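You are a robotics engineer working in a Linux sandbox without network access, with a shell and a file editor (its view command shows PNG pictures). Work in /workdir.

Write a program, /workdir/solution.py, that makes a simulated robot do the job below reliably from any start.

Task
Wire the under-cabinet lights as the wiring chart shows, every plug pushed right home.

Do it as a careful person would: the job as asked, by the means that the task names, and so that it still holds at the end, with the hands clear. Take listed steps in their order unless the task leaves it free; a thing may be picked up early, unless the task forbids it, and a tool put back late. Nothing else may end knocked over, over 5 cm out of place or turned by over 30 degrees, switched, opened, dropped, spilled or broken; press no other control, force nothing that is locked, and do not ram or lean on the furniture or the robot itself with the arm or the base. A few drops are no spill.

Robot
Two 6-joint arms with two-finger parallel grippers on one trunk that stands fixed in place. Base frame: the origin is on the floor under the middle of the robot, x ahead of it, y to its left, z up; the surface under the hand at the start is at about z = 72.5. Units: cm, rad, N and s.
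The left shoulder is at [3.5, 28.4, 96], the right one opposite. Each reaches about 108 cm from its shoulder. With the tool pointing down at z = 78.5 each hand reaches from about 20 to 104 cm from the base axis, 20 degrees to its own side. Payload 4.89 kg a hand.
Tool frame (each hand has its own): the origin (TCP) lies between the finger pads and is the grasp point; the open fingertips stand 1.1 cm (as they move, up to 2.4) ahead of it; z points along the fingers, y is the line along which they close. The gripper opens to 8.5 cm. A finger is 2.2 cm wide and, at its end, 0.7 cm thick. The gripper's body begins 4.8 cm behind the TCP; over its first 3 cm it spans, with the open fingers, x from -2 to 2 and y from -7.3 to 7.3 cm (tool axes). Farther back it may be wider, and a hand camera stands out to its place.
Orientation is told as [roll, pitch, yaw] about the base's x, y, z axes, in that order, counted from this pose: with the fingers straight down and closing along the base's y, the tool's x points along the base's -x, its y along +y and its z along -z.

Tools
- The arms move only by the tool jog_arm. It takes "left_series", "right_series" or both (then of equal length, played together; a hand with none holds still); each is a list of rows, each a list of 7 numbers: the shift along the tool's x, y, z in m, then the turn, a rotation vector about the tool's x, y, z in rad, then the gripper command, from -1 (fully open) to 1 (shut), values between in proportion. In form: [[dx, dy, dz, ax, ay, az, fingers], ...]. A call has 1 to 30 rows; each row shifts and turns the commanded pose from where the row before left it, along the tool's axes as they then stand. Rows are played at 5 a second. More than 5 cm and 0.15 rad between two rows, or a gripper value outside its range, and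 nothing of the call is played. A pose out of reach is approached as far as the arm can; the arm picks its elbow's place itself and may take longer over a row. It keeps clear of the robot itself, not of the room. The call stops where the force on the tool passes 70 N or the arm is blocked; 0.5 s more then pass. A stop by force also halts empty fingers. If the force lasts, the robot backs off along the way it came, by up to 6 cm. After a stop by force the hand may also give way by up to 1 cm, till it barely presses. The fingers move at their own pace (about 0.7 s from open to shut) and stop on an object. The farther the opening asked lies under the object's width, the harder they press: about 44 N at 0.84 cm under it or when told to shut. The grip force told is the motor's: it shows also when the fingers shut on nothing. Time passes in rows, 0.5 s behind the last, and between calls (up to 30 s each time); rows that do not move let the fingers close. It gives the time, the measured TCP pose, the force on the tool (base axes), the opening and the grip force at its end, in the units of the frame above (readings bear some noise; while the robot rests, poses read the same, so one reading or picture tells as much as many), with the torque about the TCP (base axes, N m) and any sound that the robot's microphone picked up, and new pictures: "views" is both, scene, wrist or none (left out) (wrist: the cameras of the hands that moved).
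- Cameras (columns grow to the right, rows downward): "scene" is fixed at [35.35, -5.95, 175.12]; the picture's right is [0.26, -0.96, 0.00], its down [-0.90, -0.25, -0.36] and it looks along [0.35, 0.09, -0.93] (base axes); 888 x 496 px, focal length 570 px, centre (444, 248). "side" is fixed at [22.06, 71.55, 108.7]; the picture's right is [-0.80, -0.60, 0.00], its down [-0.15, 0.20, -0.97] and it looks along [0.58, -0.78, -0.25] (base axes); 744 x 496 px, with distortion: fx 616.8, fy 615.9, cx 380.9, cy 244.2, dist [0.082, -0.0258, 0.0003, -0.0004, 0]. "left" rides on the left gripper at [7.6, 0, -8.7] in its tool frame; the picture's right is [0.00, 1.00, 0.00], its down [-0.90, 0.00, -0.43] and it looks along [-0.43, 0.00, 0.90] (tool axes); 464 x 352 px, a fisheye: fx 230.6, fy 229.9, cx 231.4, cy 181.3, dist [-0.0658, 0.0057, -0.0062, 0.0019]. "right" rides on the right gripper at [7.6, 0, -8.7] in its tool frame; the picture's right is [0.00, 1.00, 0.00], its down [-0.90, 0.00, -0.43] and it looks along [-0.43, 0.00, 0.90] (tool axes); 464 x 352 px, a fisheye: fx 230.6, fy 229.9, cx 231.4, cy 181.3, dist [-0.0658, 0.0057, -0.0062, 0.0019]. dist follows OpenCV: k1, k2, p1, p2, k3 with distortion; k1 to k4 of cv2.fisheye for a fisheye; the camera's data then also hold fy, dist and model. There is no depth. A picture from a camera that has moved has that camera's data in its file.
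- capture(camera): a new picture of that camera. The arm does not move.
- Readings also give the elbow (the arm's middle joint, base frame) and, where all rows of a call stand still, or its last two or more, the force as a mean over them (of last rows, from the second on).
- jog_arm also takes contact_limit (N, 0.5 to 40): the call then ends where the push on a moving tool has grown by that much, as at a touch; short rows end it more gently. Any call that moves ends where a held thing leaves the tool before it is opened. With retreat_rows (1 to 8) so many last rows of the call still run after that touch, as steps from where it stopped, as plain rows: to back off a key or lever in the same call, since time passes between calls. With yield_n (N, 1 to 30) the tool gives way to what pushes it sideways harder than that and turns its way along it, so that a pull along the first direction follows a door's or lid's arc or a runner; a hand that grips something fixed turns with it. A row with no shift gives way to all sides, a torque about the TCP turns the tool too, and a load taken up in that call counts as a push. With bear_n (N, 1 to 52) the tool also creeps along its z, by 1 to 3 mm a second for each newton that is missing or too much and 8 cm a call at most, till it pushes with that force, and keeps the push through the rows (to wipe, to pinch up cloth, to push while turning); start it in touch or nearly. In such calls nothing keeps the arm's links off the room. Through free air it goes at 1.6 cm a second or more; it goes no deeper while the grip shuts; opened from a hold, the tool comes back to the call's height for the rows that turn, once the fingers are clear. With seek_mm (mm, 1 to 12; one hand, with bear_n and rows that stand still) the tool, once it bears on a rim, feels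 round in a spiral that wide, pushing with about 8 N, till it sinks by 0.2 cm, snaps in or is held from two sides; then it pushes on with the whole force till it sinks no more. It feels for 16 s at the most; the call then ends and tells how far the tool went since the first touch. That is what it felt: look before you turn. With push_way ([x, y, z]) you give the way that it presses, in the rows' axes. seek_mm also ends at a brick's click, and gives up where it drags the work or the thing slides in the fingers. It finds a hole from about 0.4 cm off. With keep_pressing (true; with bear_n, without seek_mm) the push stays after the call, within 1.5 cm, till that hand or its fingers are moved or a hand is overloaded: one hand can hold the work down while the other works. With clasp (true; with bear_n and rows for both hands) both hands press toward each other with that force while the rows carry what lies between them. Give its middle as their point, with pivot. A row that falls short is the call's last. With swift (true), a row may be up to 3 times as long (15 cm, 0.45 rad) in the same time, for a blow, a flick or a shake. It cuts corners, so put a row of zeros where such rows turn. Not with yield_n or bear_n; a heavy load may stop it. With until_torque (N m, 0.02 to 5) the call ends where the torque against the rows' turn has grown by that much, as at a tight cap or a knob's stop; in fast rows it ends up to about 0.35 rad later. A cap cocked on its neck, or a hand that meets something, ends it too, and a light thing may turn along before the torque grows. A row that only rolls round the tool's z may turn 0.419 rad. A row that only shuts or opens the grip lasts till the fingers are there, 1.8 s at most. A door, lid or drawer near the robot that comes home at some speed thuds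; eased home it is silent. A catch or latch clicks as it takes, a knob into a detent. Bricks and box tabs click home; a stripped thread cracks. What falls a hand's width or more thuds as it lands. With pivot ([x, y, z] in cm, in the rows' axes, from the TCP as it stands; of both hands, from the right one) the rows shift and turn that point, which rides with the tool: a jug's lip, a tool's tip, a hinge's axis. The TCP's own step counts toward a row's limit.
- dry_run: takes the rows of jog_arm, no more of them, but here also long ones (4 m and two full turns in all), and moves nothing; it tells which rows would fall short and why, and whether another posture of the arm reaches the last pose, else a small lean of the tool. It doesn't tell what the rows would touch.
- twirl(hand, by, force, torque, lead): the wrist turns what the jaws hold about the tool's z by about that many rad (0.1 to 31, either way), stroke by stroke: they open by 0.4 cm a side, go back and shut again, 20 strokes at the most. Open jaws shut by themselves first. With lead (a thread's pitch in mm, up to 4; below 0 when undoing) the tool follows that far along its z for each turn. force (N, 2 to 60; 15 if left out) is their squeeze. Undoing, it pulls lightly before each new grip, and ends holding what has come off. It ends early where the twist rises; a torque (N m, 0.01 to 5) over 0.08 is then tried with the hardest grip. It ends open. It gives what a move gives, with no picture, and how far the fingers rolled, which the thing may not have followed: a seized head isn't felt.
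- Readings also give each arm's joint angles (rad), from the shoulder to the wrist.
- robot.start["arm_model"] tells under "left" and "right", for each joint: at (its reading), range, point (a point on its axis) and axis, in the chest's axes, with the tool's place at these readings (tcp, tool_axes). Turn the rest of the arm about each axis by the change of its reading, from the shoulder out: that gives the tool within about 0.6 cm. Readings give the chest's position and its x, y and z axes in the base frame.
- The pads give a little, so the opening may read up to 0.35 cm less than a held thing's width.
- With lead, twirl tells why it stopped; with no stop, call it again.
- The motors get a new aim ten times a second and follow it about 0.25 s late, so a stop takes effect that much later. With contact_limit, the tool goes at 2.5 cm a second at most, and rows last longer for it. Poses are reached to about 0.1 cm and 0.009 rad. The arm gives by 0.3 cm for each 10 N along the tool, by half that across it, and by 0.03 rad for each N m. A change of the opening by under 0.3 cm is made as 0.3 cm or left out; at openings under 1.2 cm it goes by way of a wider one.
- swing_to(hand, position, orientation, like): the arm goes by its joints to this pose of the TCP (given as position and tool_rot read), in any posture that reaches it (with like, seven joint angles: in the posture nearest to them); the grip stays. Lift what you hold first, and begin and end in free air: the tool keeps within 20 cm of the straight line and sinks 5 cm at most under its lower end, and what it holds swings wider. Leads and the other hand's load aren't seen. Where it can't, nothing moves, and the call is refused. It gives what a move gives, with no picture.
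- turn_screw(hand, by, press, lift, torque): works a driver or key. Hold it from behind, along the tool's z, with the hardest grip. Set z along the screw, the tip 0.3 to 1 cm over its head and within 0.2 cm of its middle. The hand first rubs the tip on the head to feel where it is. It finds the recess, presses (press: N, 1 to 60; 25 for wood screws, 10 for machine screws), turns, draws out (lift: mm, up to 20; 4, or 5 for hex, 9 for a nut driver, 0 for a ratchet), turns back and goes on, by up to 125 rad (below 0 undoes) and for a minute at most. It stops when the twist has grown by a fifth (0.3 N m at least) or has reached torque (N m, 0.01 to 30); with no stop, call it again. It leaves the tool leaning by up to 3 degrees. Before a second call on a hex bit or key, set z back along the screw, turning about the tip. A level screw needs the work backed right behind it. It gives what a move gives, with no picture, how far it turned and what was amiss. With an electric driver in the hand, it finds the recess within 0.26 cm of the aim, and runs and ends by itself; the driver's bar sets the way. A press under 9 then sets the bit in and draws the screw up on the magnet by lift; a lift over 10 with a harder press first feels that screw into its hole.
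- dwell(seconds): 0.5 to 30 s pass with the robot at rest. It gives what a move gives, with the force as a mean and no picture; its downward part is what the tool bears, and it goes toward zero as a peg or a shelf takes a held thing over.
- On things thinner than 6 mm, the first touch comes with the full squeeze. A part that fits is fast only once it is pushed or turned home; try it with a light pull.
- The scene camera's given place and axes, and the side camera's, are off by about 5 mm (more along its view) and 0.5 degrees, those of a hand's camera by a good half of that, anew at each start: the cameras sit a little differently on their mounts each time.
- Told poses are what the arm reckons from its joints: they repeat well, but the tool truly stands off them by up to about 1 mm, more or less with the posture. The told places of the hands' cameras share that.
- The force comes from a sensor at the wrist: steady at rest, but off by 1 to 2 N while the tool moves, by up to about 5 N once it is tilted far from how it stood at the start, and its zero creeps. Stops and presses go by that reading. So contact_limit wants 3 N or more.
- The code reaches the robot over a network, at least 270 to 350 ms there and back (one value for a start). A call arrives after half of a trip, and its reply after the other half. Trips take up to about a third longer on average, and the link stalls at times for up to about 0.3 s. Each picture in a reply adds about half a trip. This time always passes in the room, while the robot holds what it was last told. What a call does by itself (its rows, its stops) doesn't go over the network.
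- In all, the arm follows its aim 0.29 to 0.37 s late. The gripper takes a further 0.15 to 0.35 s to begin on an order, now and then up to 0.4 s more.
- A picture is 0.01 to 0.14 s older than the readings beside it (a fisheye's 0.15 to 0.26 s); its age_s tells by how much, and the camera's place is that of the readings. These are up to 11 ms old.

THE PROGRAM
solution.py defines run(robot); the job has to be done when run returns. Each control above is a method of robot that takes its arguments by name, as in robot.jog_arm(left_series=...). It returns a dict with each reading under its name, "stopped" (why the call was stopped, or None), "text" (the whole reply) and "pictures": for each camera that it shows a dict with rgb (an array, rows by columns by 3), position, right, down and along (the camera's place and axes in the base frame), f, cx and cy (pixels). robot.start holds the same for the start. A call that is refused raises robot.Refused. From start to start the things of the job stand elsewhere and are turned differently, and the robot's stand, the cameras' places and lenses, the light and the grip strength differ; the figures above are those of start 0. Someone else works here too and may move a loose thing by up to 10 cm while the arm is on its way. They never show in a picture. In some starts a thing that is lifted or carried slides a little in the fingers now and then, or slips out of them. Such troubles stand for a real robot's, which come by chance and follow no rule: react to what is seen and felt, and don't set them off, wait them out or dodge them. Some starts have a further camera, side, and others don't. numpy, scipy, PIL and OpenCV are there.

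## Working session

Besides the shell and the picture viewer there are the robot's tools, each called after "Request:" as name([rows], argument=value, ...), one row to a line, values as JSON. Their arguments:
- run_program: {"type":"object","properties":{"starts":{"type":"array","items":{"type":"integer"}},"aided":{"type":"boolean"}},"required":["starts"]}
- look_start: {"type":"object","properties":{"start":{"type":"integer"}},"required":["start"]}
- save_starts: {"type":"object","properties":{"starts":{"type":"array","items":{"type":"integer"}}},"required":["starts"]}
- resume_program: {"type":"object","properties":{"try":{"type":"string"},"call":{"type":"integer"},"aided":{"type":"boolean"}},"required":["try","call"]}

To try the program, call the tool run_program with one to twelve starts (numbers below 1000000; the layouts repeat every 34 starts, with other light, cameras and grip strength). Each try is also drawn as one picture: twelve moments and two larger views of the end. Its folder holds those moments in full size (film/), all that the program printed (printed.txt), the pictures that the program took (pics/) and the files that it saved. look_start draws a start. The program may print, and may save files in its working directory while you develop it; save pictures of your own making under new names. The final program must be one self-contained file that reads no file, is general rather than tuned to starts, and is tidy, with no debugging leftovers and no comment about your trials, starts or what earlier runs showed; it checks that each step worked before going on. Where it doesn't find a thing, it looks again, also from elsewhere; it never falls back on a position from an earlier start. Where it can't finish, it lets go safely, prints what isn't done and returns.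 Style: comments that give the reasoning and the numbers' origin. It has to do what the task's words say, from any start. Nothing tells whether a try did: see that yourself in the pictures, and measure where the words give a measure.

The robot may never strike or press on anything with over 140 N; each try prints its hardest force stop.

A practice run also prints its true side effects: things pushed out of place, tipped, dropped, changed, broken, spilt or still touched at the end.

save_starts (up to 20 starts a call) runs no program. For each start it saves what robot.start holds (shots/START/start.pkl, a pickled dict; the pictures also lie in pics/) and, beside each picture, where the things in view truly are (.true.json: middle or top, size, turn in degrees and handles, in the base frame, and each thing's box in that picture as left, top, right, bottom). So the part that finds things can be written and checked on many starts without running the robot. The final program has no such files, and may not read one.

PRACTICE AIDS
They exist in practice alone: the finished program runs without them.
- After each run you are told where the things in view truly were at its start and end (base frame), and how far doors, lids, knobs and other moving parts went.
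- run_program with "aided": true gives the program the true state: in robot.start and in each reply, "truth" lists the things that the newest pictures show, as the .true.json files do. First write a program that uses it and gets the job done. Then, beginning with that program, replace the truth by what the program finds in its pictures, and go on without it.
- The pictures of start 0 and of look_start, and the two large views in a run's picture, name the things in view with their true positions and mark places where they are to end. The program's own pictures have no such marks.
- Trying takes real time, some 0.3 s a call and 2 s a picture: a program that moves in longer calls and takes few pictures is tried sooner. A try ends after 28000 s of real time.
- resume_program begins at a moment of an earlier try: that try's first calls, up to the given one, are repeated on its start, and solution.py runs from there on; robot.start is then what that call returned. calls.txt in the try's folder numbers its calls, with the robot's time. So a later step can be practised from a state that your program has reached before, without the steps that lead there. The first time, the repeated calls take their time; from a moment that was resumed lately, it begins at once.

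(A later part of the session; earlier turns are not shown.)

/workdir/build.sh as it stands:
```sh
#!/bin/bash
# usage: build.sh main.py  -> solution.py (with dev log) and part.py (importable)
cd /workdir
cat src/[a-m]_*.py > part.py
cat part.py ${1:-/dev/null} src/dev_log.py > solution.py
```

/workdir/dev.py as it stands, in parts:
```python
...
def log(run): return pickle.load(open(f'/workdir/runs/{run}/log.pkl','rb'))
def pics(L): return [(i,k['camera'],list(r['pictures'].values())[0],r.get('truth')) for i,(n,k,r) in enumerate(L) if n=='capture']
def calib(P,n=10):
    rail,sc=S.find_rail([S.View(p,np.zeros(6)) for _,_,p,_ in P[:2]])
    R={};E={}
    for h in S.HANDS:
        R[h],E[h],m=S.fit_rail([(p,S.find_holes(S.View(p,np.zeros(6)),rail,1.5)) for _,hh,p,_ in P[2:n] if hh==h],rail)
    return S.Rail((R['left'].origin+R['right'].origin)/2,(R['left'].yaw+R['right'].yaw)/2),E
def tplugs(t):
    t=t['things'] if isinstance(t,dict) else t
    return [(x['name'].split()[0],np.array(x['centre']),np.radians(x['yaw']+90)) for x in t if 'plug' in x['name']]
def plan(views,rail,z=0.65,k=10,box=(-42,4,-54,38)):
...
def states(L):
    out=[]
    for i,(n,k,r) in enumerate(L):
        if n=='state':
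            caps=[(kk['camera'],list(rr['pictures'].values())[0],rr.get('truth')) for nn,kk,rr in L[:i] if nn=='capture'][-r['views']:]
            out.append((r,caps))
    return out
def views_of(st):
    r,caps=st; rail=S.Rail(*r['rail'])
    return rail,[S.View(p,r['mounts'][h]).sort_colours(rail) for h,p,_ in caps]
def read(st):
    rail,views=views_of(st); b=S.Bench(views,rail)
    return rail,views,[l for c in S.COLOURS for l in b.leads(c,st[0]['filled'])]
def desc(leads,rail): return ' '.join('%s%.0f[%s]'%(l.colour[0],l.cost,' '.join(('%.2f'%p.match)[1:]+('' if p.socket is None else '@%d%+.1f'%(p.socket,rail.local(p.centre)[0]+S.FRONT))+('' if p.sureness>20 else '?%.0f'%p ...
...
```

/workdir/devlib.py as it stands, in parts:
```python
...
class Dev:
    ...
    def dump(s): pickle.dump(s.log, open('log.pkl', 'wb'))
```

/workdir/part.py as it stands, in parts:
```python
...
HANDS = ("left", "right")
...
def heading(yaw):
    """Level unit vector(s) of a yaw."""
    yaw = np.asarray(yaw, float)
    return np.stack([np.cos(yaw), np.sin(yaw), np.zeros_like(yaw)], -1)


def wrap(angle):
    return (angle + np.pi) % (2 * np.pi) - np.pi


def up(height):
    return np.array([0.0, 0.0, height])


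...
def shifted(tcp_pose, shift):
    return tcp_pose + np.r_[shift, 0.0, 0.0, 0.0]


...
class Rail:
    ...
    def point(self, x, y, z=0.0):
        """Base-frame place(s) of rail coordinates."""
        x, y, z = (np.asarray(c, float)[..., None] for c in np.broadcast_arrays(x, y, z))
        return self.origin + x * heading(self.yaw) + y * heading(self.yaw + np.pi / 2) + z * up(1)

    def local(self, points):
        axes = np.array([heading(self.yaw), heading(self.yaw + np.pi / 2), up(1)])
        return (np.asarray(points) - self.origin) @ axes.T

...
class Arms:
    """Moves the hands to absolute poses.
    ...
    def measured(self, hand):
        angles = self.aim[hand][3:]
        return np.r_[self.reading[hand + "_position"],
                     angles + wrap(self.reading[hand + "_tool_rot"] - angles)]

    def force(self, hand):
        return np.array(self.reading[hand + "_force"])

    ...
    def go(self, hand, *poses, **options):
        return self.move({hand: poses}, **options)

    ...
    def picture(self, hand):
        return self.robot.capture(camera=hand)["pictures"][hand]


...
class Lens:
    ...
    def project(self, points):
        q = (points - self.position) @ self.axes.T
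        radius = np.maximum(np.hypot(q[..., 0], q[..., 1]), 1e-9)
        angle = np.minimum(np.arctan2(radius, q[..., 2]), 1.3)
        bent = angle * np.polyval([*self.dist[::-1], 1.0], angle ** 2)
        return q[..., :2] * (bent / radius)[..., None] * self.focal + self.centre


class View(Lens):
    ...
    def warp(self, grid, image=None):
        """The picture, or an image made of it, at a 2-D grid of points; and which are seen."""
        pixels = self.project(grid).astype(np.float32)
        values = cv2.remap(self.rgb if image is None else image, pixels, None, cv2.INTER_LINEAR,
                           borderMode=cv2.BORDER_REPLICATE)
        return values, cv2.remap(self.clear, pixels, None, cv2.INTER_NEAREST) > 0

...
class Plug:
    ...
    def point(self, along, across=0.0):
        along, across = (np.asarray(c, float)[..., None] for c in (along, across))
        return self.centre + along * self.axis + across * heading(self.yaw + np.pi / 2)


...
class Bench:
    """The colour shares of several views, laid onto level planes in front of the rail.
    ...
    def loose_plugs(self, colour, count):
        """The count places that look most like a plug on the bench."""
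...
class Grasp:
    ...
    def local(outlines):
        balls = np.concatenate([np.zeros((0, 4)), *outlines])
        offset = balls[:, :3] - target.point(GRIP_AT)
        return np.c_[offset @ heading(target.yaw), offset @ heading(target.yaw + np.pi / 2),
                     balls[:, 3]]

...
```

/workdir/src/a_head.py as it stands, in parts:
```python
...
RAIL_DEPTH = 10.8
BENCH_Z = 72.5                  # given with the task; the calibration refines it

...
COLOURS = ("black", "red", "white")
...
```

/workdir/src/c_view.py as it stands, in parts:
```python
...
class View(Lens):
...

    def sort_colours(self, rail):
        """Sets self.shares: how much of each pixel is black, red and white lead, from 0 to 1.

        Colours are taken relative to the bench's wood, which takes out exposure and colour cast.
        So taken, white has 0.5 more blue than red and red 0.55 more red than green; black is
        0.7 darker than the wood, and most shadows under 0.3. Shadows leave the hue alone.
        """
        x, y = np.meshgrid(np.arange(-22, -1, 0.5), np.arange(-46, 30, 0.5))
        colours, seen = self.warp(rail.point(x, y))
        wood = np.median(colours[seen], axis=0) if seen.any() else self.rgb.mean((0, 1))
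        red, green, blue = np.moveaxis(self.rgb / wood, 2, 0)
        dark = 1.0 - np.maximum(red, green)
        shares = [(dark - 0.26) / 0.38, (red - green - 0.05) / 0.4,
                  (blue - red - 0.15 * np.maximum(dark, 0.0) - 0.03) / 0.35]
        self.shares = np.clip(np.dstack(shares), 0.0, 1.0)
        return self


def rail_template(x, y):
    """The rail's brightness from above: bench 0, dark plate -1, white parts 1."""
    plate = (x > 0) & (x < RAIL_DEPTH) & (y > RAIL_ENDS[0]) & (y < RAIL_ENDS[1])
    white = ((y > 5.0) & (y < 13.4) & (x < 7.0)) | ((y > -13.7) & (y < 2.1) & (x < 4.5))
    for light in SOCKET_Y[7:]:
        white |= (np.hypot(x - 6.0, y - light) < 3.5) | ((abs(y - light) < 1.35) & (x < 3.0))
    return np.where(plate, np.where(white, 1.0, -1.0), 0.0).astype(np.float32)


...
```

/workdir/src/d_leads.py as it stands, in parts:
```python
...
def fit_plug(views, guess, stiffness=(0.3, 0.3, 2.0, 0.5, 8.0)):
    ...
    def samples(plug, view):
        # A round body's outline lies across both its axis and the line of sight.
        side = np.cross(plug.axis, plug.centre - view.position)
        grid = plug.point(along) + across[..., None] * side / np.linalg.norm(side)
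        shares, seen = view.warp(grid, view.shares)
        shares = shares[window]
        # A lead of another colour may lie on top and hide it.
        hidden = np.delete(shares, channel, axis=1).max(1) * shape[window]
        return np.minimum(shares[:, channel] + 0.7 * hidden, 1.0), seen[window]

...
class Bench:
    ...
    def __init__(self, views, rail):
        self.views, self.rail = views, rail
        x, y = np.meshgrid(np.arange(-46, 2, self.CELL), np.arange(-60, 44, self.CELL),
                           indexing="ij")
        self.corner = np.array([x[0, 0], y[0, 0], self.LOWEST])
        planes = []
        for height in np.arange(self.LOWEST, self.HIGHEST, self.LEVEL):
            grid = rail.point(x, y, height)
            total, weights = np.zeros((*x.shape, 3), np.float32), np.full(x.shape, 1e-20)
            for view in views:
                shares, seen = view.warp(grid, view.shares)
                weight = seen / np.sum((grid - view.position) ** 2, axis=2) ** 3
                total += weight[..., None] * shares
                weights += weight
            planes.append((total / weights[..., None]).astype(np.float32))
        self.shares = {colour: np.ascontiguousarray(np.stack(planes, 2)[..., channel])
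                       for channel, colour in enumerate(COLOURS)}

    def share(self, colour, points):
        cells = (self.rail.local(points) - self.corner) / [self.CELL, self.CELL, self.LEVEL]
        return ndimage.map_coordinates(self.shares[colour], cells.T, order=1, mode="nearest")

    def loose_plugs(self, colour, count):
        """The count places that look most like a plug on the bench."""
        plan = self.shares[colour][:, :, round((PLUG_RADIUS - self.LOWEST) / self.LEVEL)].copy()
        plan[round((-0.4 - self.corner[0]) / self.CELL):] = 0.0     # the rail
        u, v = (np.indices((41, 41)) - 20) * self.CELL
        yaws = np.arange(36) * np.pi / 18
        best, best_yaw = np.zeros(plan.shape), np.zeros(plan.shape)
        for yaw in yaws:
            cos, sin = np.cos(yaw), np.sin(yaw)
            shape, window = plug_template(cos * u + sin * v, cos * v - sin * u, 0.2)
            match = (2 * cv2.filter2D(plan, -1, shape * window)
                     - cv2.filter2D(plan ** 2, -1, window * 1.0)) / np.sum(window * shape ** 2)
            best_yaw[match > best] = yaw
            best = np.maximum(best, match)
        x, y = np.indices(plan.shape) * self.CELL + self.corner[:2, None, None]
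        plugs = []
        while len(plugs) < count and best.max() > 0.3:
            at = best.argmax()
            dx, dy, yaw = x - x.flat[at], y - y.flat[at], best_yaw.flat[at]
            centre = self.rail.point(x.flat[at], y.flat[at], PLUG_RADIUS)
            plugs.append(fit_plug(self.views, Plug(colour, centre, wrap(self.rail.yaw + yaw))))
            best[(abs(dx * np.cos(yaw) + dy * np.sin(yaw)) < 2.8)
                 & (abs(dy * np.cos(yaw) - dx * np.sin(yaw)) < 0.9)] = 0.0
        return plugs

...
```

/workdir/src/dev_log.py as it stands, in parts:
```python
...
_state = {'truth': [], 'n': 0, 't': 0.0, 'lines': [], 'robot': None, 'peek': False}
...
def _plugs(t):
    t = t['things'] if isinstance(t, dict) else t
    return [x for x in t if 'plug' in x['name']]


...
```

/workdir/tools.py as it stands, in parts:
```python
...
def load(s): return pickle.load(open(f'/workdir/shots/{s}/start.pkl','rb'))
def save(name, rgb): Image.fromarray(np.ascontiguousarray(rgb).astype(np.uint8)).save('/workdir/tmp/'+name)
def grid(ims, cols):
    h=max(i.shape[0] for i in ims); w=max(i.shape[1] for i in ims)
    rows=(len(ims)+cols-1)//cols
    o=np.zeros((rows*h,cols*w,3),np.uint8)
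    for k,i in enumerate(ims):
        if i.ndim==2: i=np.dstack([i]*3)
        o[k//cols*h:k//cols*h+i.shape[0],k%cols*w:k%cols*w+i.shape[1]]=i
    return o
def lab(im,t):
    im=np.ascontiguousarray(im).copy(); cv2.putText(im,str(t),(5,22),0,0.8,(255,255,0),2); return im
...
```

View /workdir/runs/011_start4/film.png

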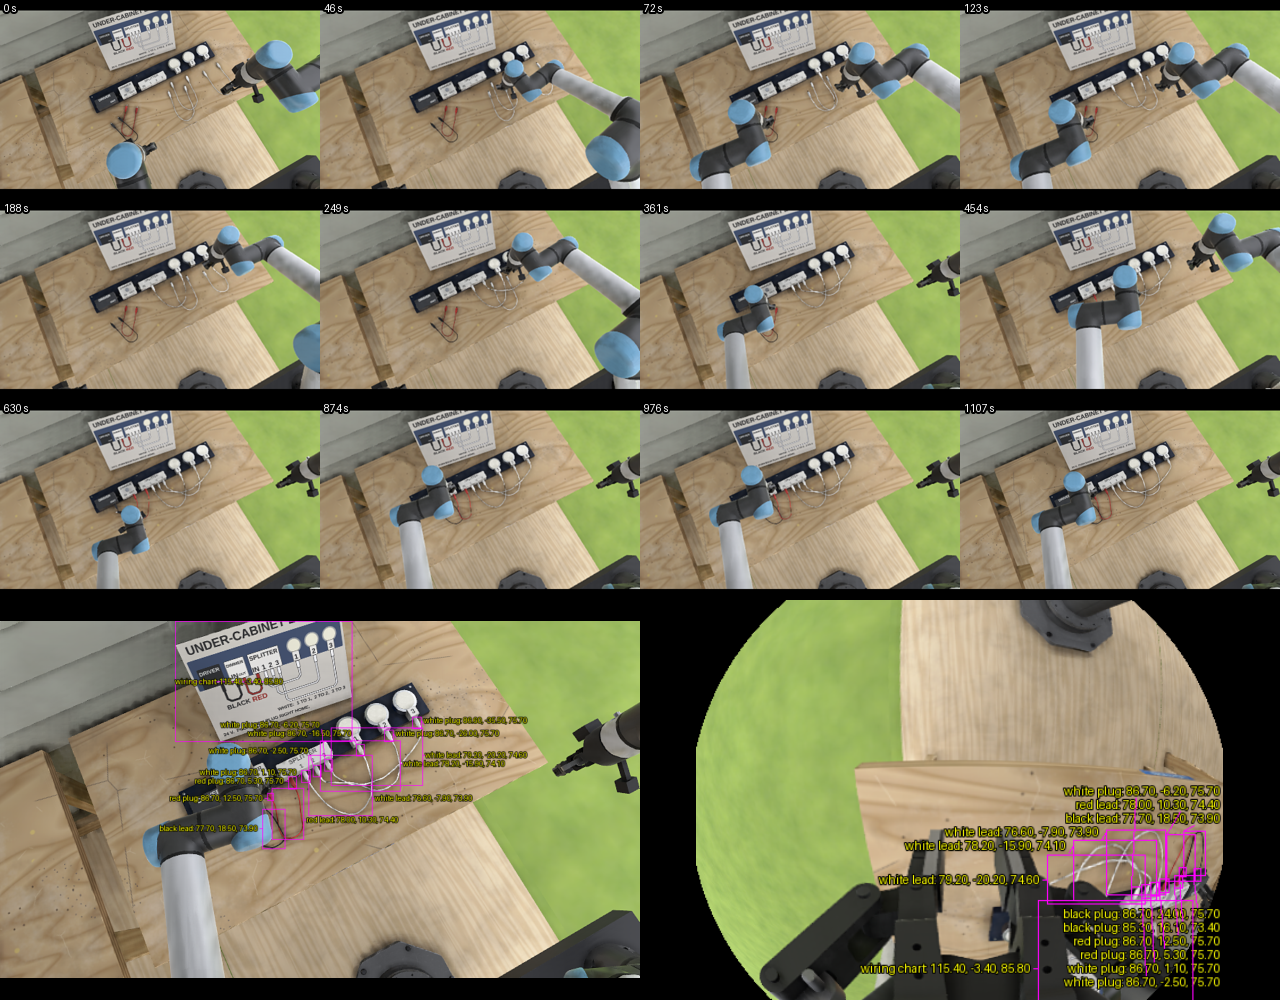

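```bash
cd /workdir; python - <<'E'
from tools import *
fs=[f'runs/011_start4/plan{i:02d}.png' for i in (7,8,9,11,13,16,18,19)]
save('a.png',grid([cv2.resize(np.array(Image.open(f))[0:240,0:300],None,fx=1.6,fy=1.6,interpolation=cv2.INTER_CUBIC) for f in fs],3))
E
```

```text
(no output)
```

View /workdir/tmp/a.png

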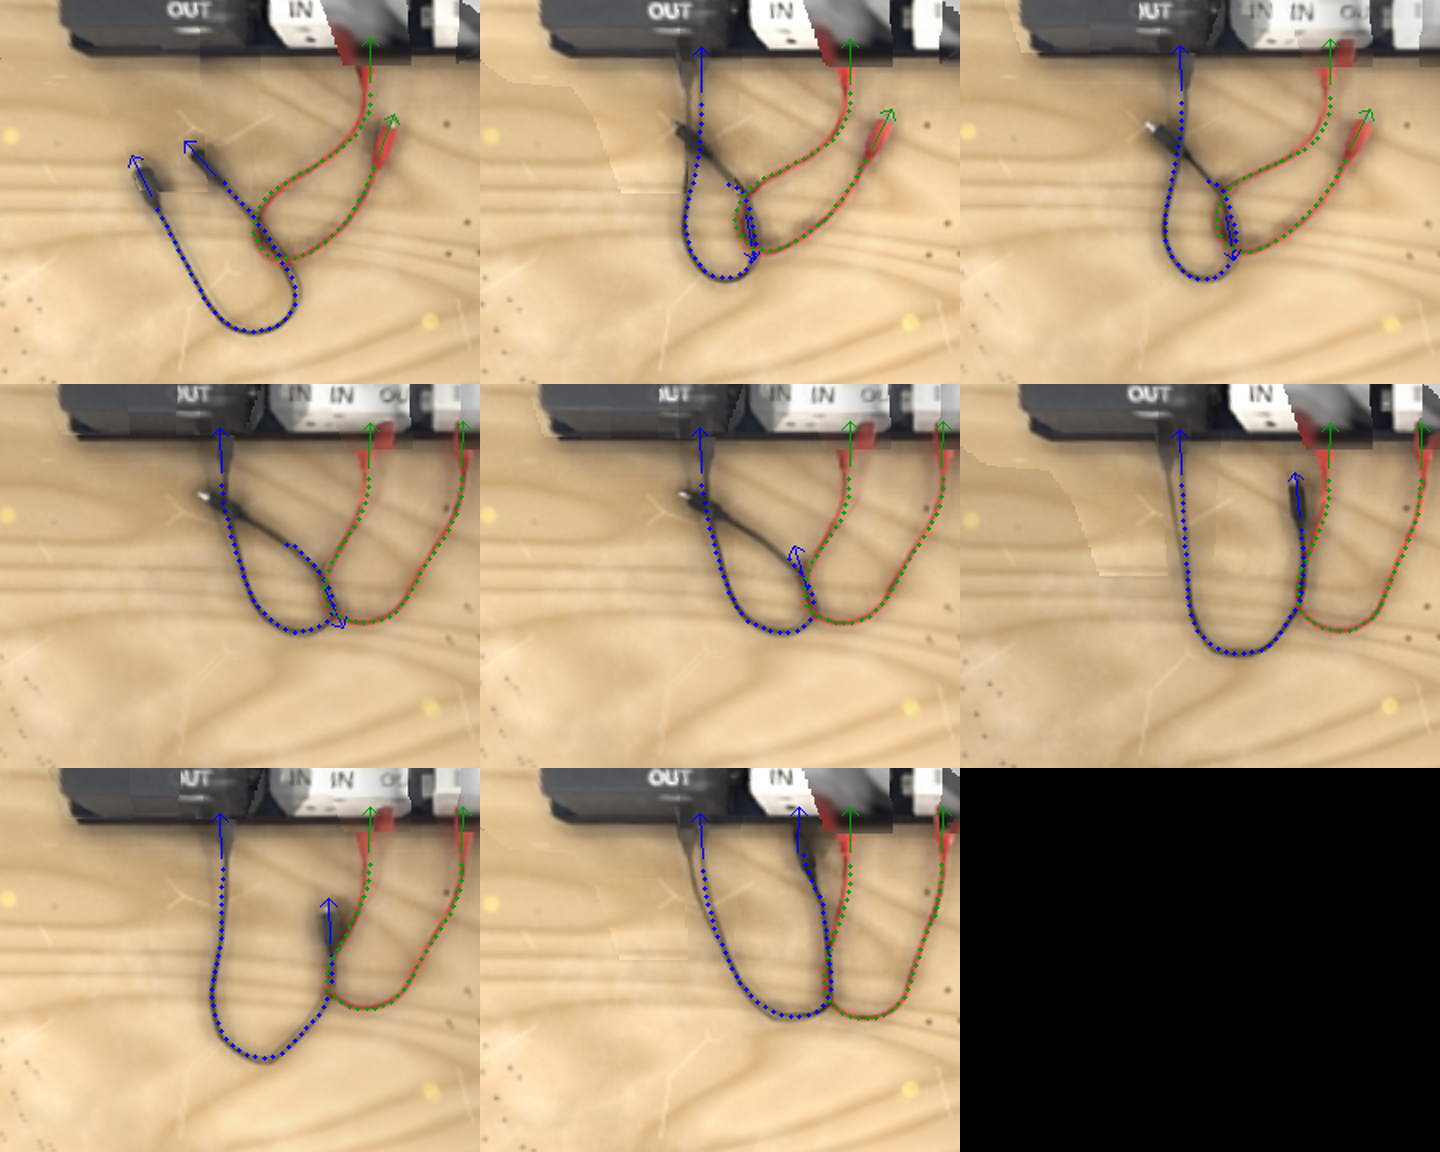

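```bash
cd /workdir; cat > t5.py <<'E'
from dev import *
L=log(sys.argv[1]); ST=states(L); colour=sys.argv[2]
ims=[]
for i in map(int,sys.argv[3:]):
    rail,views=views_of(ST[i]); b=S.Bench(views,rail)
    tr=[c[2] for c in ST[i][1] if c[2]]
    print(i,'truth',[(rail.local(p).round(1).tolist(),round(S.wrap(y),2)) for n,p,y in tplugs(tr[0]) if n==colour] if tr else None)
    for p in b.loose_plugs(colour,6): print('   ',rail.local(p.centre).round(1),round(p.yaw,2),round(p.rise,2),round(p.match,2))
    pl=b.shares[colour][:,:,2][::-1,::-1][:130,:200]
    ims.append(lab(cv2.resize(np.dstack([(pl*255).astype(np.uint8)]*3),None,fx=2.4,fy=2.4),i))
save('a.png',grid(ims,3))
E
python t5.py 011_start4 black 0 8 9 11 17 19
```

```text
0 truth [([-10.3, 24.9, 0.6], np.float64(0.31)), ([-9.0, 19.7, 0.7], np.float64(0.4))]
    [-10.1  24.8   0.5] 0.29 0.04 0.94
    [-37.3  10.    0.7] -1.53 0.02 0.72
    [-9.1 19.5  0.9] 0.33 0.12 0.75
    [-37.2 -20.1   0.7] -1.59 -0.04 0.62
    [-37.2 -17.    0.6] 1.59 0.02 0.58
    [ -4.7 -14.5   0.6] 0.43 -0.05 0.62
8 truth [([-1.3, 18.8, 3.2], np.float64(0.0)), ([-6.7, 19.7, 0.7], np.float64(0.86))]
    [-14.   15.    0.4] -2.95 -0.03 0.77
    [-1.6 19.4  0.6] -1.74 -0.04 0.28
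    [-37.5   9.9   0.7] -1.57 0.01 0.68
    [-40.8  16.6   0.6] 2.54 -0.05 0.78
    [-37.1 -20.5   0.9] -1.59 -0.03 0.62
    [-37.8 -15.5   0.8] -0.49 -0.02 0.49
9 truth [([-1.3, 18.8, 3.2], np.float64(0.0)), ([-6.7, 19.7, 0.7], np.float64(0.86))]
    [-14.1  15.    0.3] -2.96 -0.01 0.75
    [-1.8 19.1  0.8] -1.75 -0.04 0.32
    [-39.4  -3.3   0.7] 1.77 -0.01 0.66
    [-41.1  16.7   0.4] 2.56 -0.07 0.71
    [-40.5  11.7   1.1] 1.51 -0.06 0.46
    [-41.4 -13.    0.8] 1.97 -0.01 0.67
11 truth [([-1.3, 18.8, 3.2], np.float64(0.0)), ([-5.2, 18.5, 0.6], np.float64(1.05))]
    [-1.7 19.   0.8] -1.77 -0.05 0.28
    [-12.9  10.2   0.3] -2.7 -0.04 0.68
    [-40.4  11.7   1.1] 1.56 -0.05 0.48
    [-39.8  15.9   0.7] 2.42 -0.04 0.64
    [-39.2  -2.7   0.8] 2.01 0.0 0.65
    [-41.8 -12.9   0.4] 1.98 -0.02 0.72
17 truth [([-1.3, 18.7, 3.2], np.float64(0.02)), ([-8.4, 10.4, 0.6], np.float64(0.1))]
    [-1.4 19.5  0.4] -1.71 -0.03 0.26
    [-37.2   9.9   0.7] -1.55 0.02 0.69
    [-40.2  16.4   0.6] 2.45 -0.03 0.76
    [-37.2 -20.4   0.7] -1.59 -0.03 0.63
    [-8.4 10.2  0.9] 0.01 0.13 0.7
    [-37.8 -15.5   0.7] -0.53 -0.02 0.5
19 truth [([-1.3, 18.7, 3.2], np.float64(0.02)), ([-2.7, 10.8, 0.9], np.float64(0.37))]
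    [-1.5 19.3  0.6] -1.74 -0.03 0.22
    [-40.6  16.5   0.7] 2.49 -0.0 0.78
    [-37.2   9.9   0.7] -1.54 -0.01 0.68
    [-37.1 -20.    0.7] -1.58 -0.05 0.59
    [-13.7   8.9   0.8] 3.12 -0.12 0.74
    [-37.3  12.7   0.5] 1.56 -0.05 0.61
```

View /workdir/tmp/a.png

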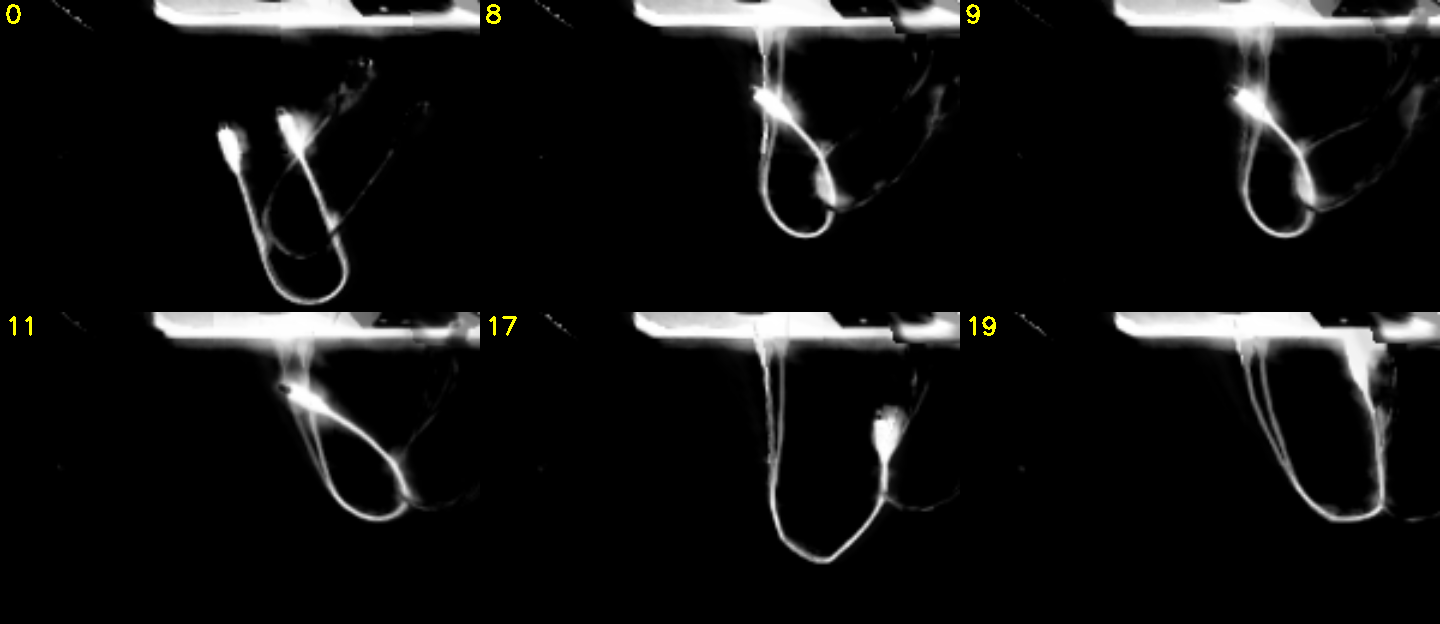

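```bash
cd /workdir; cat > t6.py <<'E'
from dev import *
def crop(v,p,r=26,k=6):
    u=v.project(p).round().astype(int); return (slice(max(u[1]-r,0),u[1]+r),slice(max(u[0]-r,0),u[0]+r))
ims=[]
for run,i in (('011_start4',0),('011_start4',11),('011_start4',17),('010_start2',0)):
    L=log(run); ST=states(L); rail,views=views_of(ST[i])
    tr=[c[2] for c in ST[i][1] if c[2]][0]
    p=[p for n,p,y in tplugs(tr) if n=='black'][1]
    vs=sorted(views,key=lambda v:np.linalg.norm(v.position-p))[:2]
    for v in vs:
        x, y = np.meshgrid(np.arange(-22, -1, 0.5), np.arange(-46, 30, 0.5)); c,s=v.warp(rail.point(x,y)); wood=np.median(c[s],0)
        rel=v.rgb/wood; sl=crop(v,p)
        f=lambda a: cv2.resize(a,(260,260),interpolation=cv2.INTER_NEAREST)
        g=lambda a: f(np.dstack([np.clip(a*255,0,255).astype(np.uint8)]*3))
        r=rel[sl]; u=v.project(p).round().astype(int)
        print(run,i,wood,rel[u[1],u[0]].round(2))
        ims+= [f(v.picture['rgb'][sl]), g(r[...,0]), g((r[...,2]-r[...,0])*3+0.2)]
save('a.png',grid(ims,6))
E
python t6.py
```

```text
011_start4 0 [235.97656 203.76562 158.71875] [0.3  0.34 0.44]
011_start4 0 [220.67139 189.87695 146.83887] [0.31 0.35 0.46]
011_start4 11 [215.8125  185.375   142.74219] [0.21 0.23 0.31]
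011_start4 11 [211.54688 181.875   140.49951] [0.26 0.3  0.39]
011_start4 17 [213.34863 183.26758 141.53125] [0.32 0.37 0.49]
011_start4 17 [243.46875 210.375   164.0957 ] [0.36 0.42 0.53]
010_start2 0 [149.91797 133.97852 108.64453] [0.33 0.38 0.51]
010_start2 0 [151.44287 135.42627 110.68945] [0.3  0.35 0.45]
```

View /workdir/tmp/a.png

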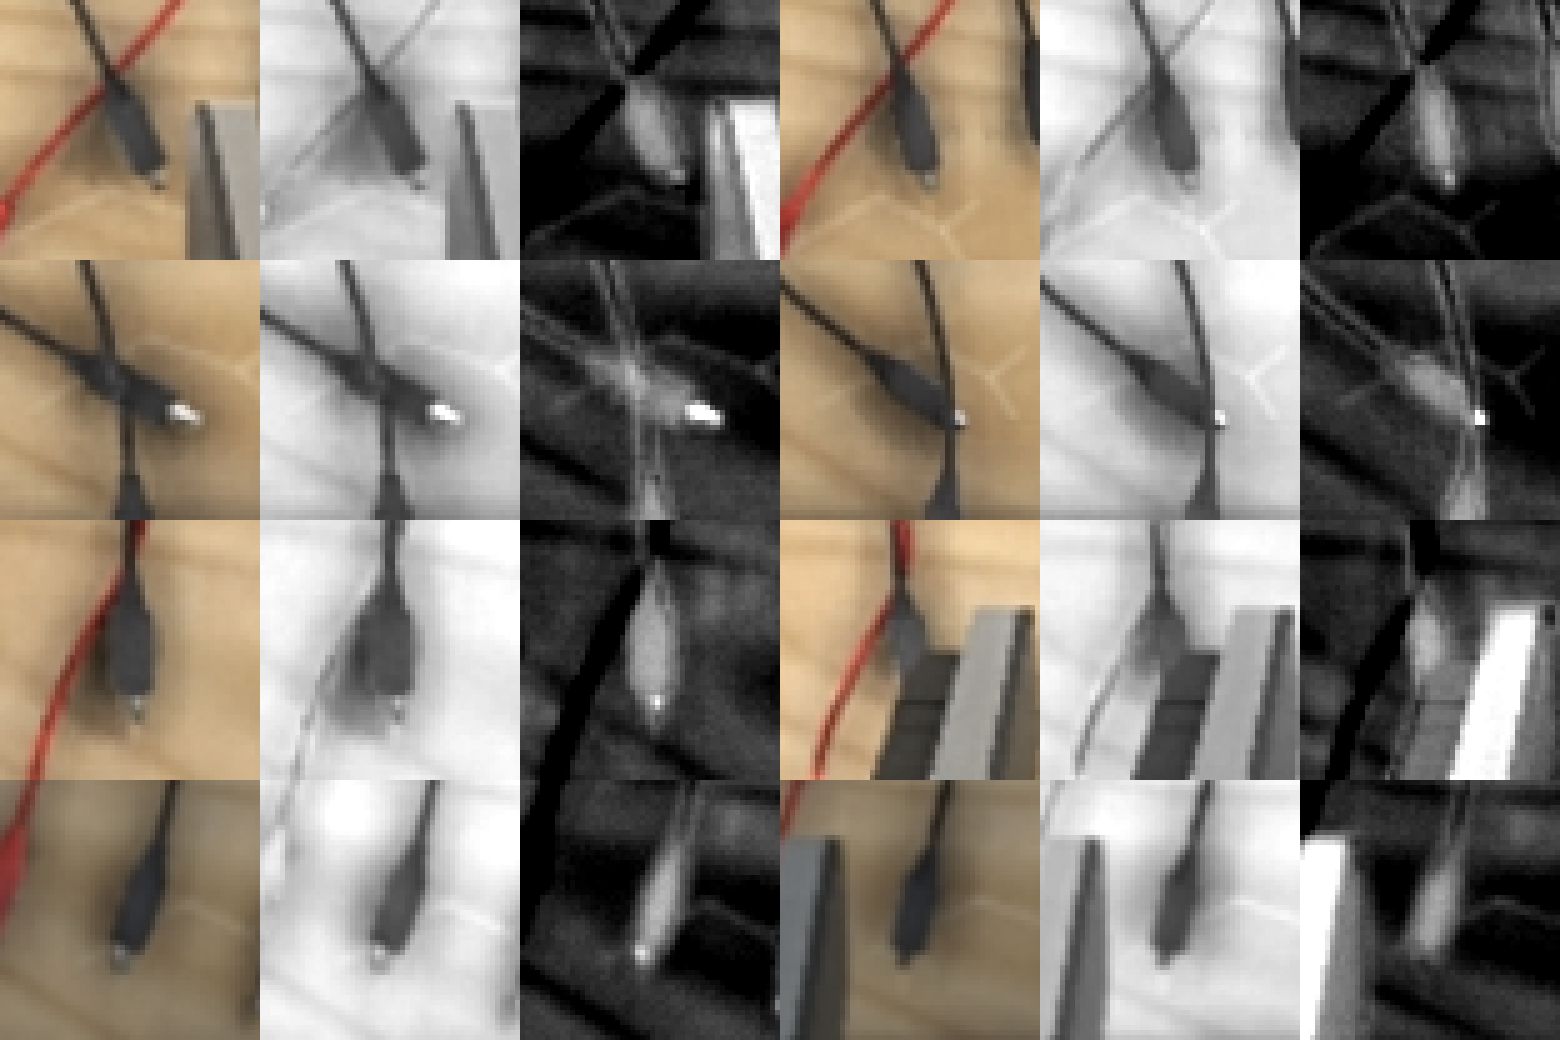

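```bash
cd /workdir; cat t3.py; cat src/x_collect.py; python - <<'E'
from dev import *
import glob
for r in sorted(glob.glob('runs/0*')):
    try: L=log(r.split('/')[1])
    except Exception as e: print(r,'nolog'); continue
    print(r,len(L),sum(n=='capture' for n,_,_ in L),sum(n=='state' for n,_,_ in L),any(isinstance(x,dict) and x.get('truth') for _,_,x in L))
E
```

```text
from dev import *
P=pics(log('009_start13')); rail,E=calib(P)
views=[S.View(p,E[h]).sort_colours(rail) for _,h,p,_ in P[10:14]]
b=S.Bench(views,rail)
ps=b.loose_plugs('black',4)
for p in ps: print(p)
for L in (26,27,28,29,30,31):
    S.CORD_LENGTH['black']=S.CORD_LENGTH['red']=L
    print(L,[[round(l.cost,1) for l in b.leads(c,[])[0]] for c in ('black','red')])
im=np.dstack([b.shares[c][::-1,::-1,2] for c in ('red','white','black')])*255
save('a.png',cv2.resize(im,None,fx=3,fy=3))


def run(robot):
    arms = Arms(robot)
    arms.move({h: [pose([78, 22 * SIDE[h], 98], 0, -0.3)] for h in HANDS}, settle=1)
    rail, sc = find_rail([View(arms.picture(h), np.zeros(6)) for h in HANDS])
    stations = [(5, -34, 0.0, 0.0, -0.3), (9, -28, -1.5, 0.5, -0.6), (4, -34, -1.5, -0.5, -0.6), (22, -12, -1.5, 0.0, -0.6)]
    seen = {h: [] for h in HANDS}
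    for yl, yr, x, yaw, pitch in stations:
        goals = {h: [pose(rail.point(x, y, 10), rail.yaw + yaw, pitch)] for h, y in zip(HANDS, (yl, yr))}
        arms.move(goals, settle=2)
        for h in HANDS:
            p = arms.picture(h); seen[h].append((p, find_holes(View(p, np.zeros(6)), rail, 1.5)))
    for h in HANDS:
        r, e, m = fit_rail(seen[h], rail)
        print(h, r.origin.round(2), round(r.yaw, 4), e.round(3), [list(x) for _, x in seen[h]], np.median(m).round(2), m.max().round(2))
    for ps in (((-18, 18), (-18, -24)), ((-8, 2), (-8, -36))):
        goals = {h: [pose(rail.point(*p, 23), rail.yaw, 0.1)] for h, p in zip(HANDS, ps)}
        arms.move(goals, settle=1)
        for h in HANDS:
            arms.picture(h)
    out = []
    for y, pitch, yaw in ((10, 0, 0), (0, 0, 0), (-4, 0, 0), (-8, 0, 0), (-12, 0, 0), (-16, -0.2, 0), (-24, -0.2, 0), (10, 0, 2.4), (10, 0, -2.8), (10, 0, -3.1), (10, 0, 2.9)):
        a, b = arms.aim['left'], pose([86.5, y, 77.5], yaw, pitch)
        path = np.linspace(a, b, 12); rows = []
        for p, q in zip(path, path[1:]):
            back = tool_axes(p[3:]).T
            rows.append(np.r_[back @ (q - p)[:3] / 100, Rotation.from_matrix(back @ tool_axes(q[3:])).as_rotvec(), 0.4].tolist())
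        out.append('%s %.1f %s' % ((y, pitch, yaw), arms.spare_reach('left', b), robot.dry_run(left_series=rows)['text'][:230]))
    open('reach.txt', 'w').write('\n'.join(out))Traceback (most recent call last):
  File "<stdin>", line 6, in <module>
  File "<stdin>", line 6, in <genexpr>
ValueError: not enough values to unpack (expected 3, got 2)
```

```bash
cd /workdir; cat > mkset.py <<'E'
# cache surveys (pictures, calibration, truth) for offline checks
from dev import *
import os
os.makedirs('sets',exist_ok=True)
def slim(p): return {k:(np.array(v) if k=='rgb' else v) for k,v in p.items()}
for run in sys.argv[1:]:
    L=[e for e in log(run) if len(e)==3]; out=[]
    ST=states(L)
    if not ST:
        P=pics(L); rail,E=calib(P)
        ST=[(dict(n=0,views=4,filled=set(),rail=(rail.origin,rail.yaw),mounts=E),[(h,p,t) for _,h,p,t in P[10:14]])]
    for r,caps in ST:
        tr={}
        for h,p,t in caps:
            for n,c,y in (tplugs(t) if t else []): tr[(n,)+tuple((c/0.7).round())]=(n,c,y)
        T=[]
        for v in tr.values():
            if not any(np.linalg.norm(v[1]-w[1])<0.5 for w in T): T.append(v)
        out.append((r,[(h,slim(p),None) for h,p,t in caps],T))
    if run.startswith('010'): out=[out[i] for i in (0,1,2,4,6,8,10,20,42,46,52,58,62,66) if i<len(out)]
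    if run.startswith('011'): out=out[:21]
    pickle.dump(out,open(f'sets/{run}.pkl','wb')); print(run,len(out),[len(o[2]) for o in out])
E
python mkset.py 008_start10 008_start4 009_start13 009_start15 009_start29 010_start2 011_start4
cat > ev.py <<'E'
# per survey: errors of the found plugs against truth
from dev import *
import glob
from multiprocessing import Pool
def one(a):
    name,i=a; st=pickle.load(open(f'sets/{name}.pkl','rb'))[i]
    t=time.time(); rail,views,leads=read(st[:2]); T=st[2]; bad=[]; errs=[]
    found=[p for l in leads for p in l.plugs]
    for n,c,y in T:
        ps=[p for p in found if p.colour==n]
        d=min([np.linalg.norm(p.centre-c) for p in ps]+[99])
        if d>0.8: bad.append('%s%s d%.1f'%(n[0],rail.local(c).round(0).astype(int).tolist(),d))
    return '%s %d %.1fs %s %s'%(name[:3],st[0]['n'],time.time()-t,desc(leads,rail) if bad or VERB else ' '.join(x for x in desc([l for l in leads if l.colour=='black'],rail).split(' '))+' m%.0f'%min([p.sureness for p in found]+[99]),'MISS '+' '.join(bad) if bad else '')
VERB='-v' in sys.argv
args=[a for a in sys.argv[1:] if a!='-v']
jobs=[]
for f in sorted(glob.glob('sets/*.pkl')):
    name=f[5:-4]
    n=len(pickle.load(open(f,'rb')))
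    for i in range(n):
        if not args or name[:3] in args or f'{name[:3]}:{i}' in args: jobs.append((name,i))
cv2.setNumThreads(1)
with Pool(2) as p:
    for r in p.imap(one,jobs): print(r)
E
```

```text
008_start10 1 [10]
008_start4 1 [10]
009_start13 1 [10]
009_start15 1 [10]
009_start29 1 [10]
010_start2 14 [10, 10, 10, 10, 10, 10, 10, 10, 10, 10, 10, 10, 10, 10]
011_start4 21 [10, 10, 10, 10, 10, 10, 10, 10, 10, 10, 10, 10, 10, 10, 10, 10, 10, 10, 10, 10, 10]
```

```bash
cd /workdir; python - <<'E'
p='src/c_view.py'; s=open(p).read()
old=s[s.index('    def sort_colours'):s.index('def rail_template')]
new='''    def sort_colours(self, rail):
        """Sets self.shares: how much of each pixel is black, red, white and dark, from 0 to 1.

        Colours are taken relative to the bench's wood, which takes out exposure and colour cast.
        So taken, white has 0.5 more blue than red and red 0.55 more red than green. Black is
        0.7 darker than the wood and, unlike a deep shadow, has 0.4 of its red more blue. The
        black cord is too thin to show its hue, so it is followed by darkness alone.
        """
        x, y = np.meshgrid(np.arange(-22, -1, 0.5), np.arange(-46, 30, 0.5))
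        colours, seen = self.warp(rail.point(x, y))
        wood = np.median(colours[seen], axis=0) if seen.any() else self.rgb.mean((0, 1))
        red, green, blue = np.moveaxis(self.rgb / wood, 2, 0)
        shade = np.maximum(1.0 - np.maximum(red, green), 0.0)
        dark = np.clip((shade - 0.26) / 0.38, 0.0, 1.0)
        neutral = np.clip((blue - red) / (red + 0.02) / 0.3, 0.0, 1.0)
        shares = [dark * (0.25 + 0.75 * neutral), (red - green - 0.05) / 0.4,
                  (blue - red - 0.15 * shade - 0.03) / 0.35, dark]
        self.shares = np.clip(np.dstack(shares), 0.0, 1.0)
        return self


'''
s=s.replace(old,new); open(p,'w').write(s)
p='src/d_leads.py'; s=open(p).read()
s=s.replace("""        shares = shares[window]
""","""        shares = shares[window][:, :3]
""")
s=s.replace("np.zeros((*x.shape, 3), np.float32)","np.zeros((*x.shape, 4), np.float32)")
s=s.replace("""                       for channel, colour in enumerate(COLOURS)}""","""                       for channel, colour in enumerate((*COLOURS, "dark"))}""")
s=s.replace("""        return ndimage.map_coordinates(self.shares[colour], cells.T, order=1, mode="nearest")""","""        return ndimage.map_coordinates(self.shares["dark" if colour == "black" else colour],
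                                       cells.T, order=1, mode="nearest")""")
s=s.replace("""        x, y = np.indices(plan.shape) * self.CELL + self.corner[:2, None, None]
""","""        x, y = np.indices(plan.shape) * self.CELL + self.corner[:2, None, None]
        best[x < -BENCH_DEPTH] = 0.0
""")
open(p,'w').write(s)
p='src/a_head.py'; s=open(p).read()
s=s.replace("""BENCH_Z = 72.5 ""","""BENCH_DEPTH = 32.0              # the bench ends less than this far in front of the sockets
BENCH_Z = 72.5 """)
open(p,'w').write(s)
E
./build.sh; python t5.py 011_start4 black 0 8 9 11 17 19; time python ev.py
```

```text
0 truth [([-10.3, 24.9, 0.6], np.float64(0.31)), ([-9.0, 19.7, 0.7], np.float64(0.4))]
    [-10.1  24.9   0.5] 0.32 -0.04 0.91
    [-8.8 19.8  0.5] 0.41 -0.1 0.91
    [ -5.6 -15.2   0.7] -2.66 -0.05 0.57
    [-30.8  -1.9   0.9] -1.69 0.01 0.72
    [-30.8   1.2   0.8] 1.68 -0.01 0.71
    [-9.5 19.3  0.5] -2.56 0.04 0.82
8 truth [([-1.3, 18.8, 3.2], np.float64(0.0)), ([-6.7, 19.7, 0.7], np.float64(0.86))]
    [-6.6 19.8  0.7] 0.82 -0.02 0.87
    [-1.7 19.6  0.5] -1.84 0.12 0.26
    [-30.7   1.4   0.9] 1.7 -0.02 0.66
    [-1.7 20.3  0.1] -2.47 0.41 0.35
    [ -6.6 -15.7   0.4] -2.54 -0.02 0.28
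    [-8.  19.2  1.3] 3.06 0.01 0.53
9 truth [([-1.3, 18.8, 3.2], np.float64(0.0)), ([-6.7, 19.7, 0.7], np.float64(0.86))]
    [-6.7 19.8  0.7] 0.82 0.0 0.86
    [-1.7 19.   0.8] -1.72 0.0 0.26
    [-8.2 19.1  1.3] 3.01 0.03 0.48
    [-14.   15.2   0.3] -2.97 0.01 0.54
    [-1.9 18.5  0.4] 3.04 0.42 0.28
    [-1.7 19.7  1. ] 1.74 0.04 0.24
11 truth [([-1.3, 18.8, 3.2], np.float64(0.0)), ([-5.2, 18.5, 0.6], np.float64(1.05))]
    [-5.1 18.7  0.6] 1.02 0.01 0.88
    [-1.7 19.   0.9] -1.76 -0.03 0.25
    [-6.3 17.7  0.5] -2.85 -0.02 0.48
    [-0.1 18.4  0.7] 0.0 0.13 -0.32
    [-5.6 19.2  0.8] 2.87 0.07 0.44
    [-1.7 19.6  1. ] 1.78 0.05 0.23
17 truth [([-1.3, 18.7, 3.2], np.float64(0.02)), ([-8.4, 10.4, 0.6], np.float64(0.1))]
    [-8.2 10.3  0.5] 0.05 -0.02 0.91
    [-1.5 19.4  0.6] -1.81 0.12 0.24
    [-30.8  -1.8   0.9] -1.71 0.0 0.74
    [ -5.4 -14.7   0.2] 0.5 -0.01 0.28
    [-1.3 20.5 -0.3] -2.57 0.46 0.41
    [-30.9   2.    0.9] 1.75 -0.01 0.71
19 truth [([-1.3, 18.7, 3.2], np.float64(0.02)), ([-2.7, 10.8, 0.9], np.float64(0.37))]
    [-2.1 11.   0.6] 0.29 0.09 0.59
    [-1.4 19.4  0.4] -1.81 0.09 0.22
    [-30.9  -2.2   0.8] -1.74 -0.01 0.72
    [ -6.4 -15.7   0.4] -2.54 -0.0 0.28
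    [-1.6 10.9  0.8] 0.04 0.13 0.59
    [-30.7   1.9   1.1] 1.72 -0.01 0.7
008 0 5.4s b6[.89 .90] m43 
008 0 6.1s b5[.92 .93] m42 
009 0 5.7s b9[.93 .83] m37 
009 0 5.9s b5[.92 .91] m44 
009 0 5.5s b9[.89 .86] m44 
010 0 5.5s b6[.87 .91] m46 
010 1 6.2s b6[.89 .91] m44 
010 2 5.4s b6[.91 .67@0-0.2] m47 
010 4 5.2s b6[.65@0-0.2 .78@1-0.2] m41 
010 6 5.4s b6[.67@0-0.1 .82@1-0.2] m41 
010 8 5.4s b43[.76@1-0.1?16 .66@0-0.0?16] m16 
010 10 5.4s b42[.66@0-0.1?17 .79@1-0.1?17] m17 
010 20 5.1s b42[.67@0-0.1?17 .76@1-0.1?17] m17 
010 42 5.3s b42[.78@1-0.1?17 .67@0-0.1?17] m11 
010 46 5.2s b35[.68@0-0.1 .76@1-0.1] m9 
010 52 4.8s b44[.67@0-0.1?15 .81@1+0.0?15] m12 
010 58 5.1s b43[.65@0-0.1?16 .73@1-0.2?16] m13 
010 62 4.8s b43[.65@0-0.1?16 .71@1-0.2?16] m16 
010 66 4.7s b43[.63@0-0.1?16 .74@1-0.1?16] m16 
011 0 6.0s b5[.91 .91] m41 
011 1 5.6s b5[.90 .92] m9 
011 2 5.6s b5[.91 .92] m42 
011 3 5.3s b5[.91 .90] m41 
011 4 5.3s b5[.94 .92] m24 
011 5 4.9s b5[.92 .91] m42 
011 6 5.0s b5[.92 .91] m21 
011 7 4.8s b6[.92 .93] m37 
011 8 4.9s b9[.87 .70@0-0.2] m26 
011 9 6.1s b9[.76@0-0.1 .86] m19 
011 10 5.0s b8[.71@0-0.2 .85] m22 
011 11 6.2s b8[.88 .77@0-0.0] m15 
011 12 5.0s b8[.67@0-0.1 .85] m22 
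011 13 6.1s b8[.75@0-0.1 .87] m18 
011 14 4.9s b8[.66@0-0.1 .84] m22 
011 15 5.9s b8[.86 .75@0-0.1] m19 
011 16 5.2s b5[.67@0-0.1 .90] m21 
011 17 4.9s b5[.68@0-0.1 .91] m24 
011 18 6.1s b5[.90 .73@0-0.1] m17 
011 19 5.0s b23[.67@0-0.1 .20@1-0.0] r9[.96@2+0.1 .94@3-0.0] w5[.92@7-0.1 .93@4-0.1] w7[.95@8+0.0 .96@5+0.0] w4[.92@9-0.2 .92@6+0.1] MISS b[-3, 11, 1] d2.8
011 20 4.6s b15[.36@1-0.1 .67@0-0.1] r8[.93@3-0.0 .95@2+0.1] w5[.91@7-0.1 .94@4+0.1] w7[.96@8+0.0 .93@5+0.1] w5[.94@6+0.1 .92@9-0.0] MISS b[-3, 11, 1] d2.7
real	1m48.256s
user	3m32.351s
sys	0m1.104s
```

```bash
cd /workdir; sed -n 26,40p runs/011_start4/calls.txt | cut -c1-150; python - <<'E'
from dev import *
L=log('011_start4')
for i in range(30,38): print(i,L[i][0],L[i][2]['t'],L[i][2]['right_position'],L[i][2]['right_tool_rot'],L[i][2]['right_force'],L[i][2].get('stopped'))
E
cat > src/x_feel.py <<'E'


def run(robot):
    robot.start.setdefault("arm_model", {h: {"point": [[0, 0, 0]]} for h in HANDS})
    robot.start.setdefault("chest position", [0, 0, 96])
    for h in HANDS:
        robot.start.setdefault(h + "_position", [0, 0, 0]); robot.start.setdefault(h + "_tool_rot", np.zeros(3))
    arms = Arms(robot); hand = 'right'; arms.gap[hand] = 0.0
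    before = arms.aim[hand].copy(); X, Y = heading(0), heading(np.pi / 2)
    def rep(tag):
        arms.picture(hand)
        t = min(_plugs(_state['truth']), key=lambda t: np.linalg.norm(np.array(t['centre']) - arms.measured(hand)[:3]))
        print(tag, (arms.measured(hand) - before)[:3].round(2), arms.force(hand), arms.reading[hand + '_torque'], (np.array(t['centre']) - arms.measured(hand)[:3]).round(2), t['yaw'], t['tilt'], arms.sounds[-1])
    def feel():
        here = shifted(arms.measured(hand), -0.15 * X)
        arms.go(hand, here, settle=2); out = [arms.force(hand)]
        for s in (0.3, -0.3, 0):
            arms.go(hand, shifted(here, s * Y), step=0.2, settle=2); out.append(arms.force(hand))
        print('  feel', out)
    rep('start')
    # a miss, 0.5 high
    s = shifted(before, up(0.5)); arms.go(hand, s, settle=1)
    arms.go(hand, shifted(s, 2.4 * X), step=0.15, contact_limit=18); rep('miss')
    feel(); arms.go(hand, s, step=0.4); arms.go(hand, before, settle=1); rep('back')
    for depth in (0.65, 0.85):
        arms.go(hand, shifted(before, depth * X), step=0.15, settle=2); rep('in %.2f' % depth)
        feel()
    arms.go(hand, before, step=0.3, settle=1); rep('back')
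    for dz in (0.3, 0.2, -0.25):
        s = shifted(before, up(dz)); arms.go(hand, s, settle=1)
        arms.go(hand, shifted(s, 1.0 * X), step=0.15, contact_limit=18, settle=1); rep('dz %.2f' % dz)
        arms.go(hand, s, step=0.4)
    s = shifted(before, up(0.6)); arms.go(hand, s, settle=1)
    arms.go(hand, shifted(s, 2.4 * X), step=0.2, settle=1); rep('miss pushed')
    feel()
E
./build.sh src/x_feel.py
```

```text
26 40.4 s jog_arm
27 42.6 s jog_arm
28 43.7 s jog_arm
29 45.8 s jog_arm
30 49.4 s jog_arm
31 54.9 s jog_arm
32 56.2 s jog_arm
33 57.6 s jog_arm
34 61.1 s jog_arm
35 63.5 s jog_arm
36 64.6 s jog_arm
37 67.2 s jog_arm
38 68.9 s jog_arm
39 72.3 s jog_arm
40 72.6 s capture
30 jog_arm 45.8 [78.13, -15.95, 75.0] [-0.007, -0.003, -0.169] [0.4, -0.3, -1.0] None
31 jog_arm 49.4 [78.13, -15.95, 81.1] [-0.007, -0.003, -0.169] [0.1, 0.0, -1.2] None
32 jog_arm 54.9 [84.92, -16.49, 77.58] [0.002, 0.0, -0.005] [-0.1, 0.4, -1.5] None
33 jog_arm 56.2 [84.91, -16.48, 77.58] [0.002, 0.0, -0.005] [0.1, 0.2, -1.4] None
34 jog_arm 57.6 [84.99, -16.54, 77.58] [0.001, 0.0, 0.004] [0.0, -0.4, -0.8] None
35 jog_arm 61.1 [86.34, -16.53, 77.6] [0.002, 0.009, 0.002] [2.7, -0.3, -0.9] stopped in row 14 (right hand): the force on the tool changed by as much as was asked; the commanded pose now lies on the row's line, as far along as the tool got
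36 jog_arm 63.5 [86.7, -16.52, 77.55] [0.0, 0.025, 0.002] [-22.3, -2.2, 2.8] None
37 jog_arm 64.6 [86.69, -16.52, 77.55] [0.0, 0.021, 0.002] [5.1, -1.6, -1.7] None
```

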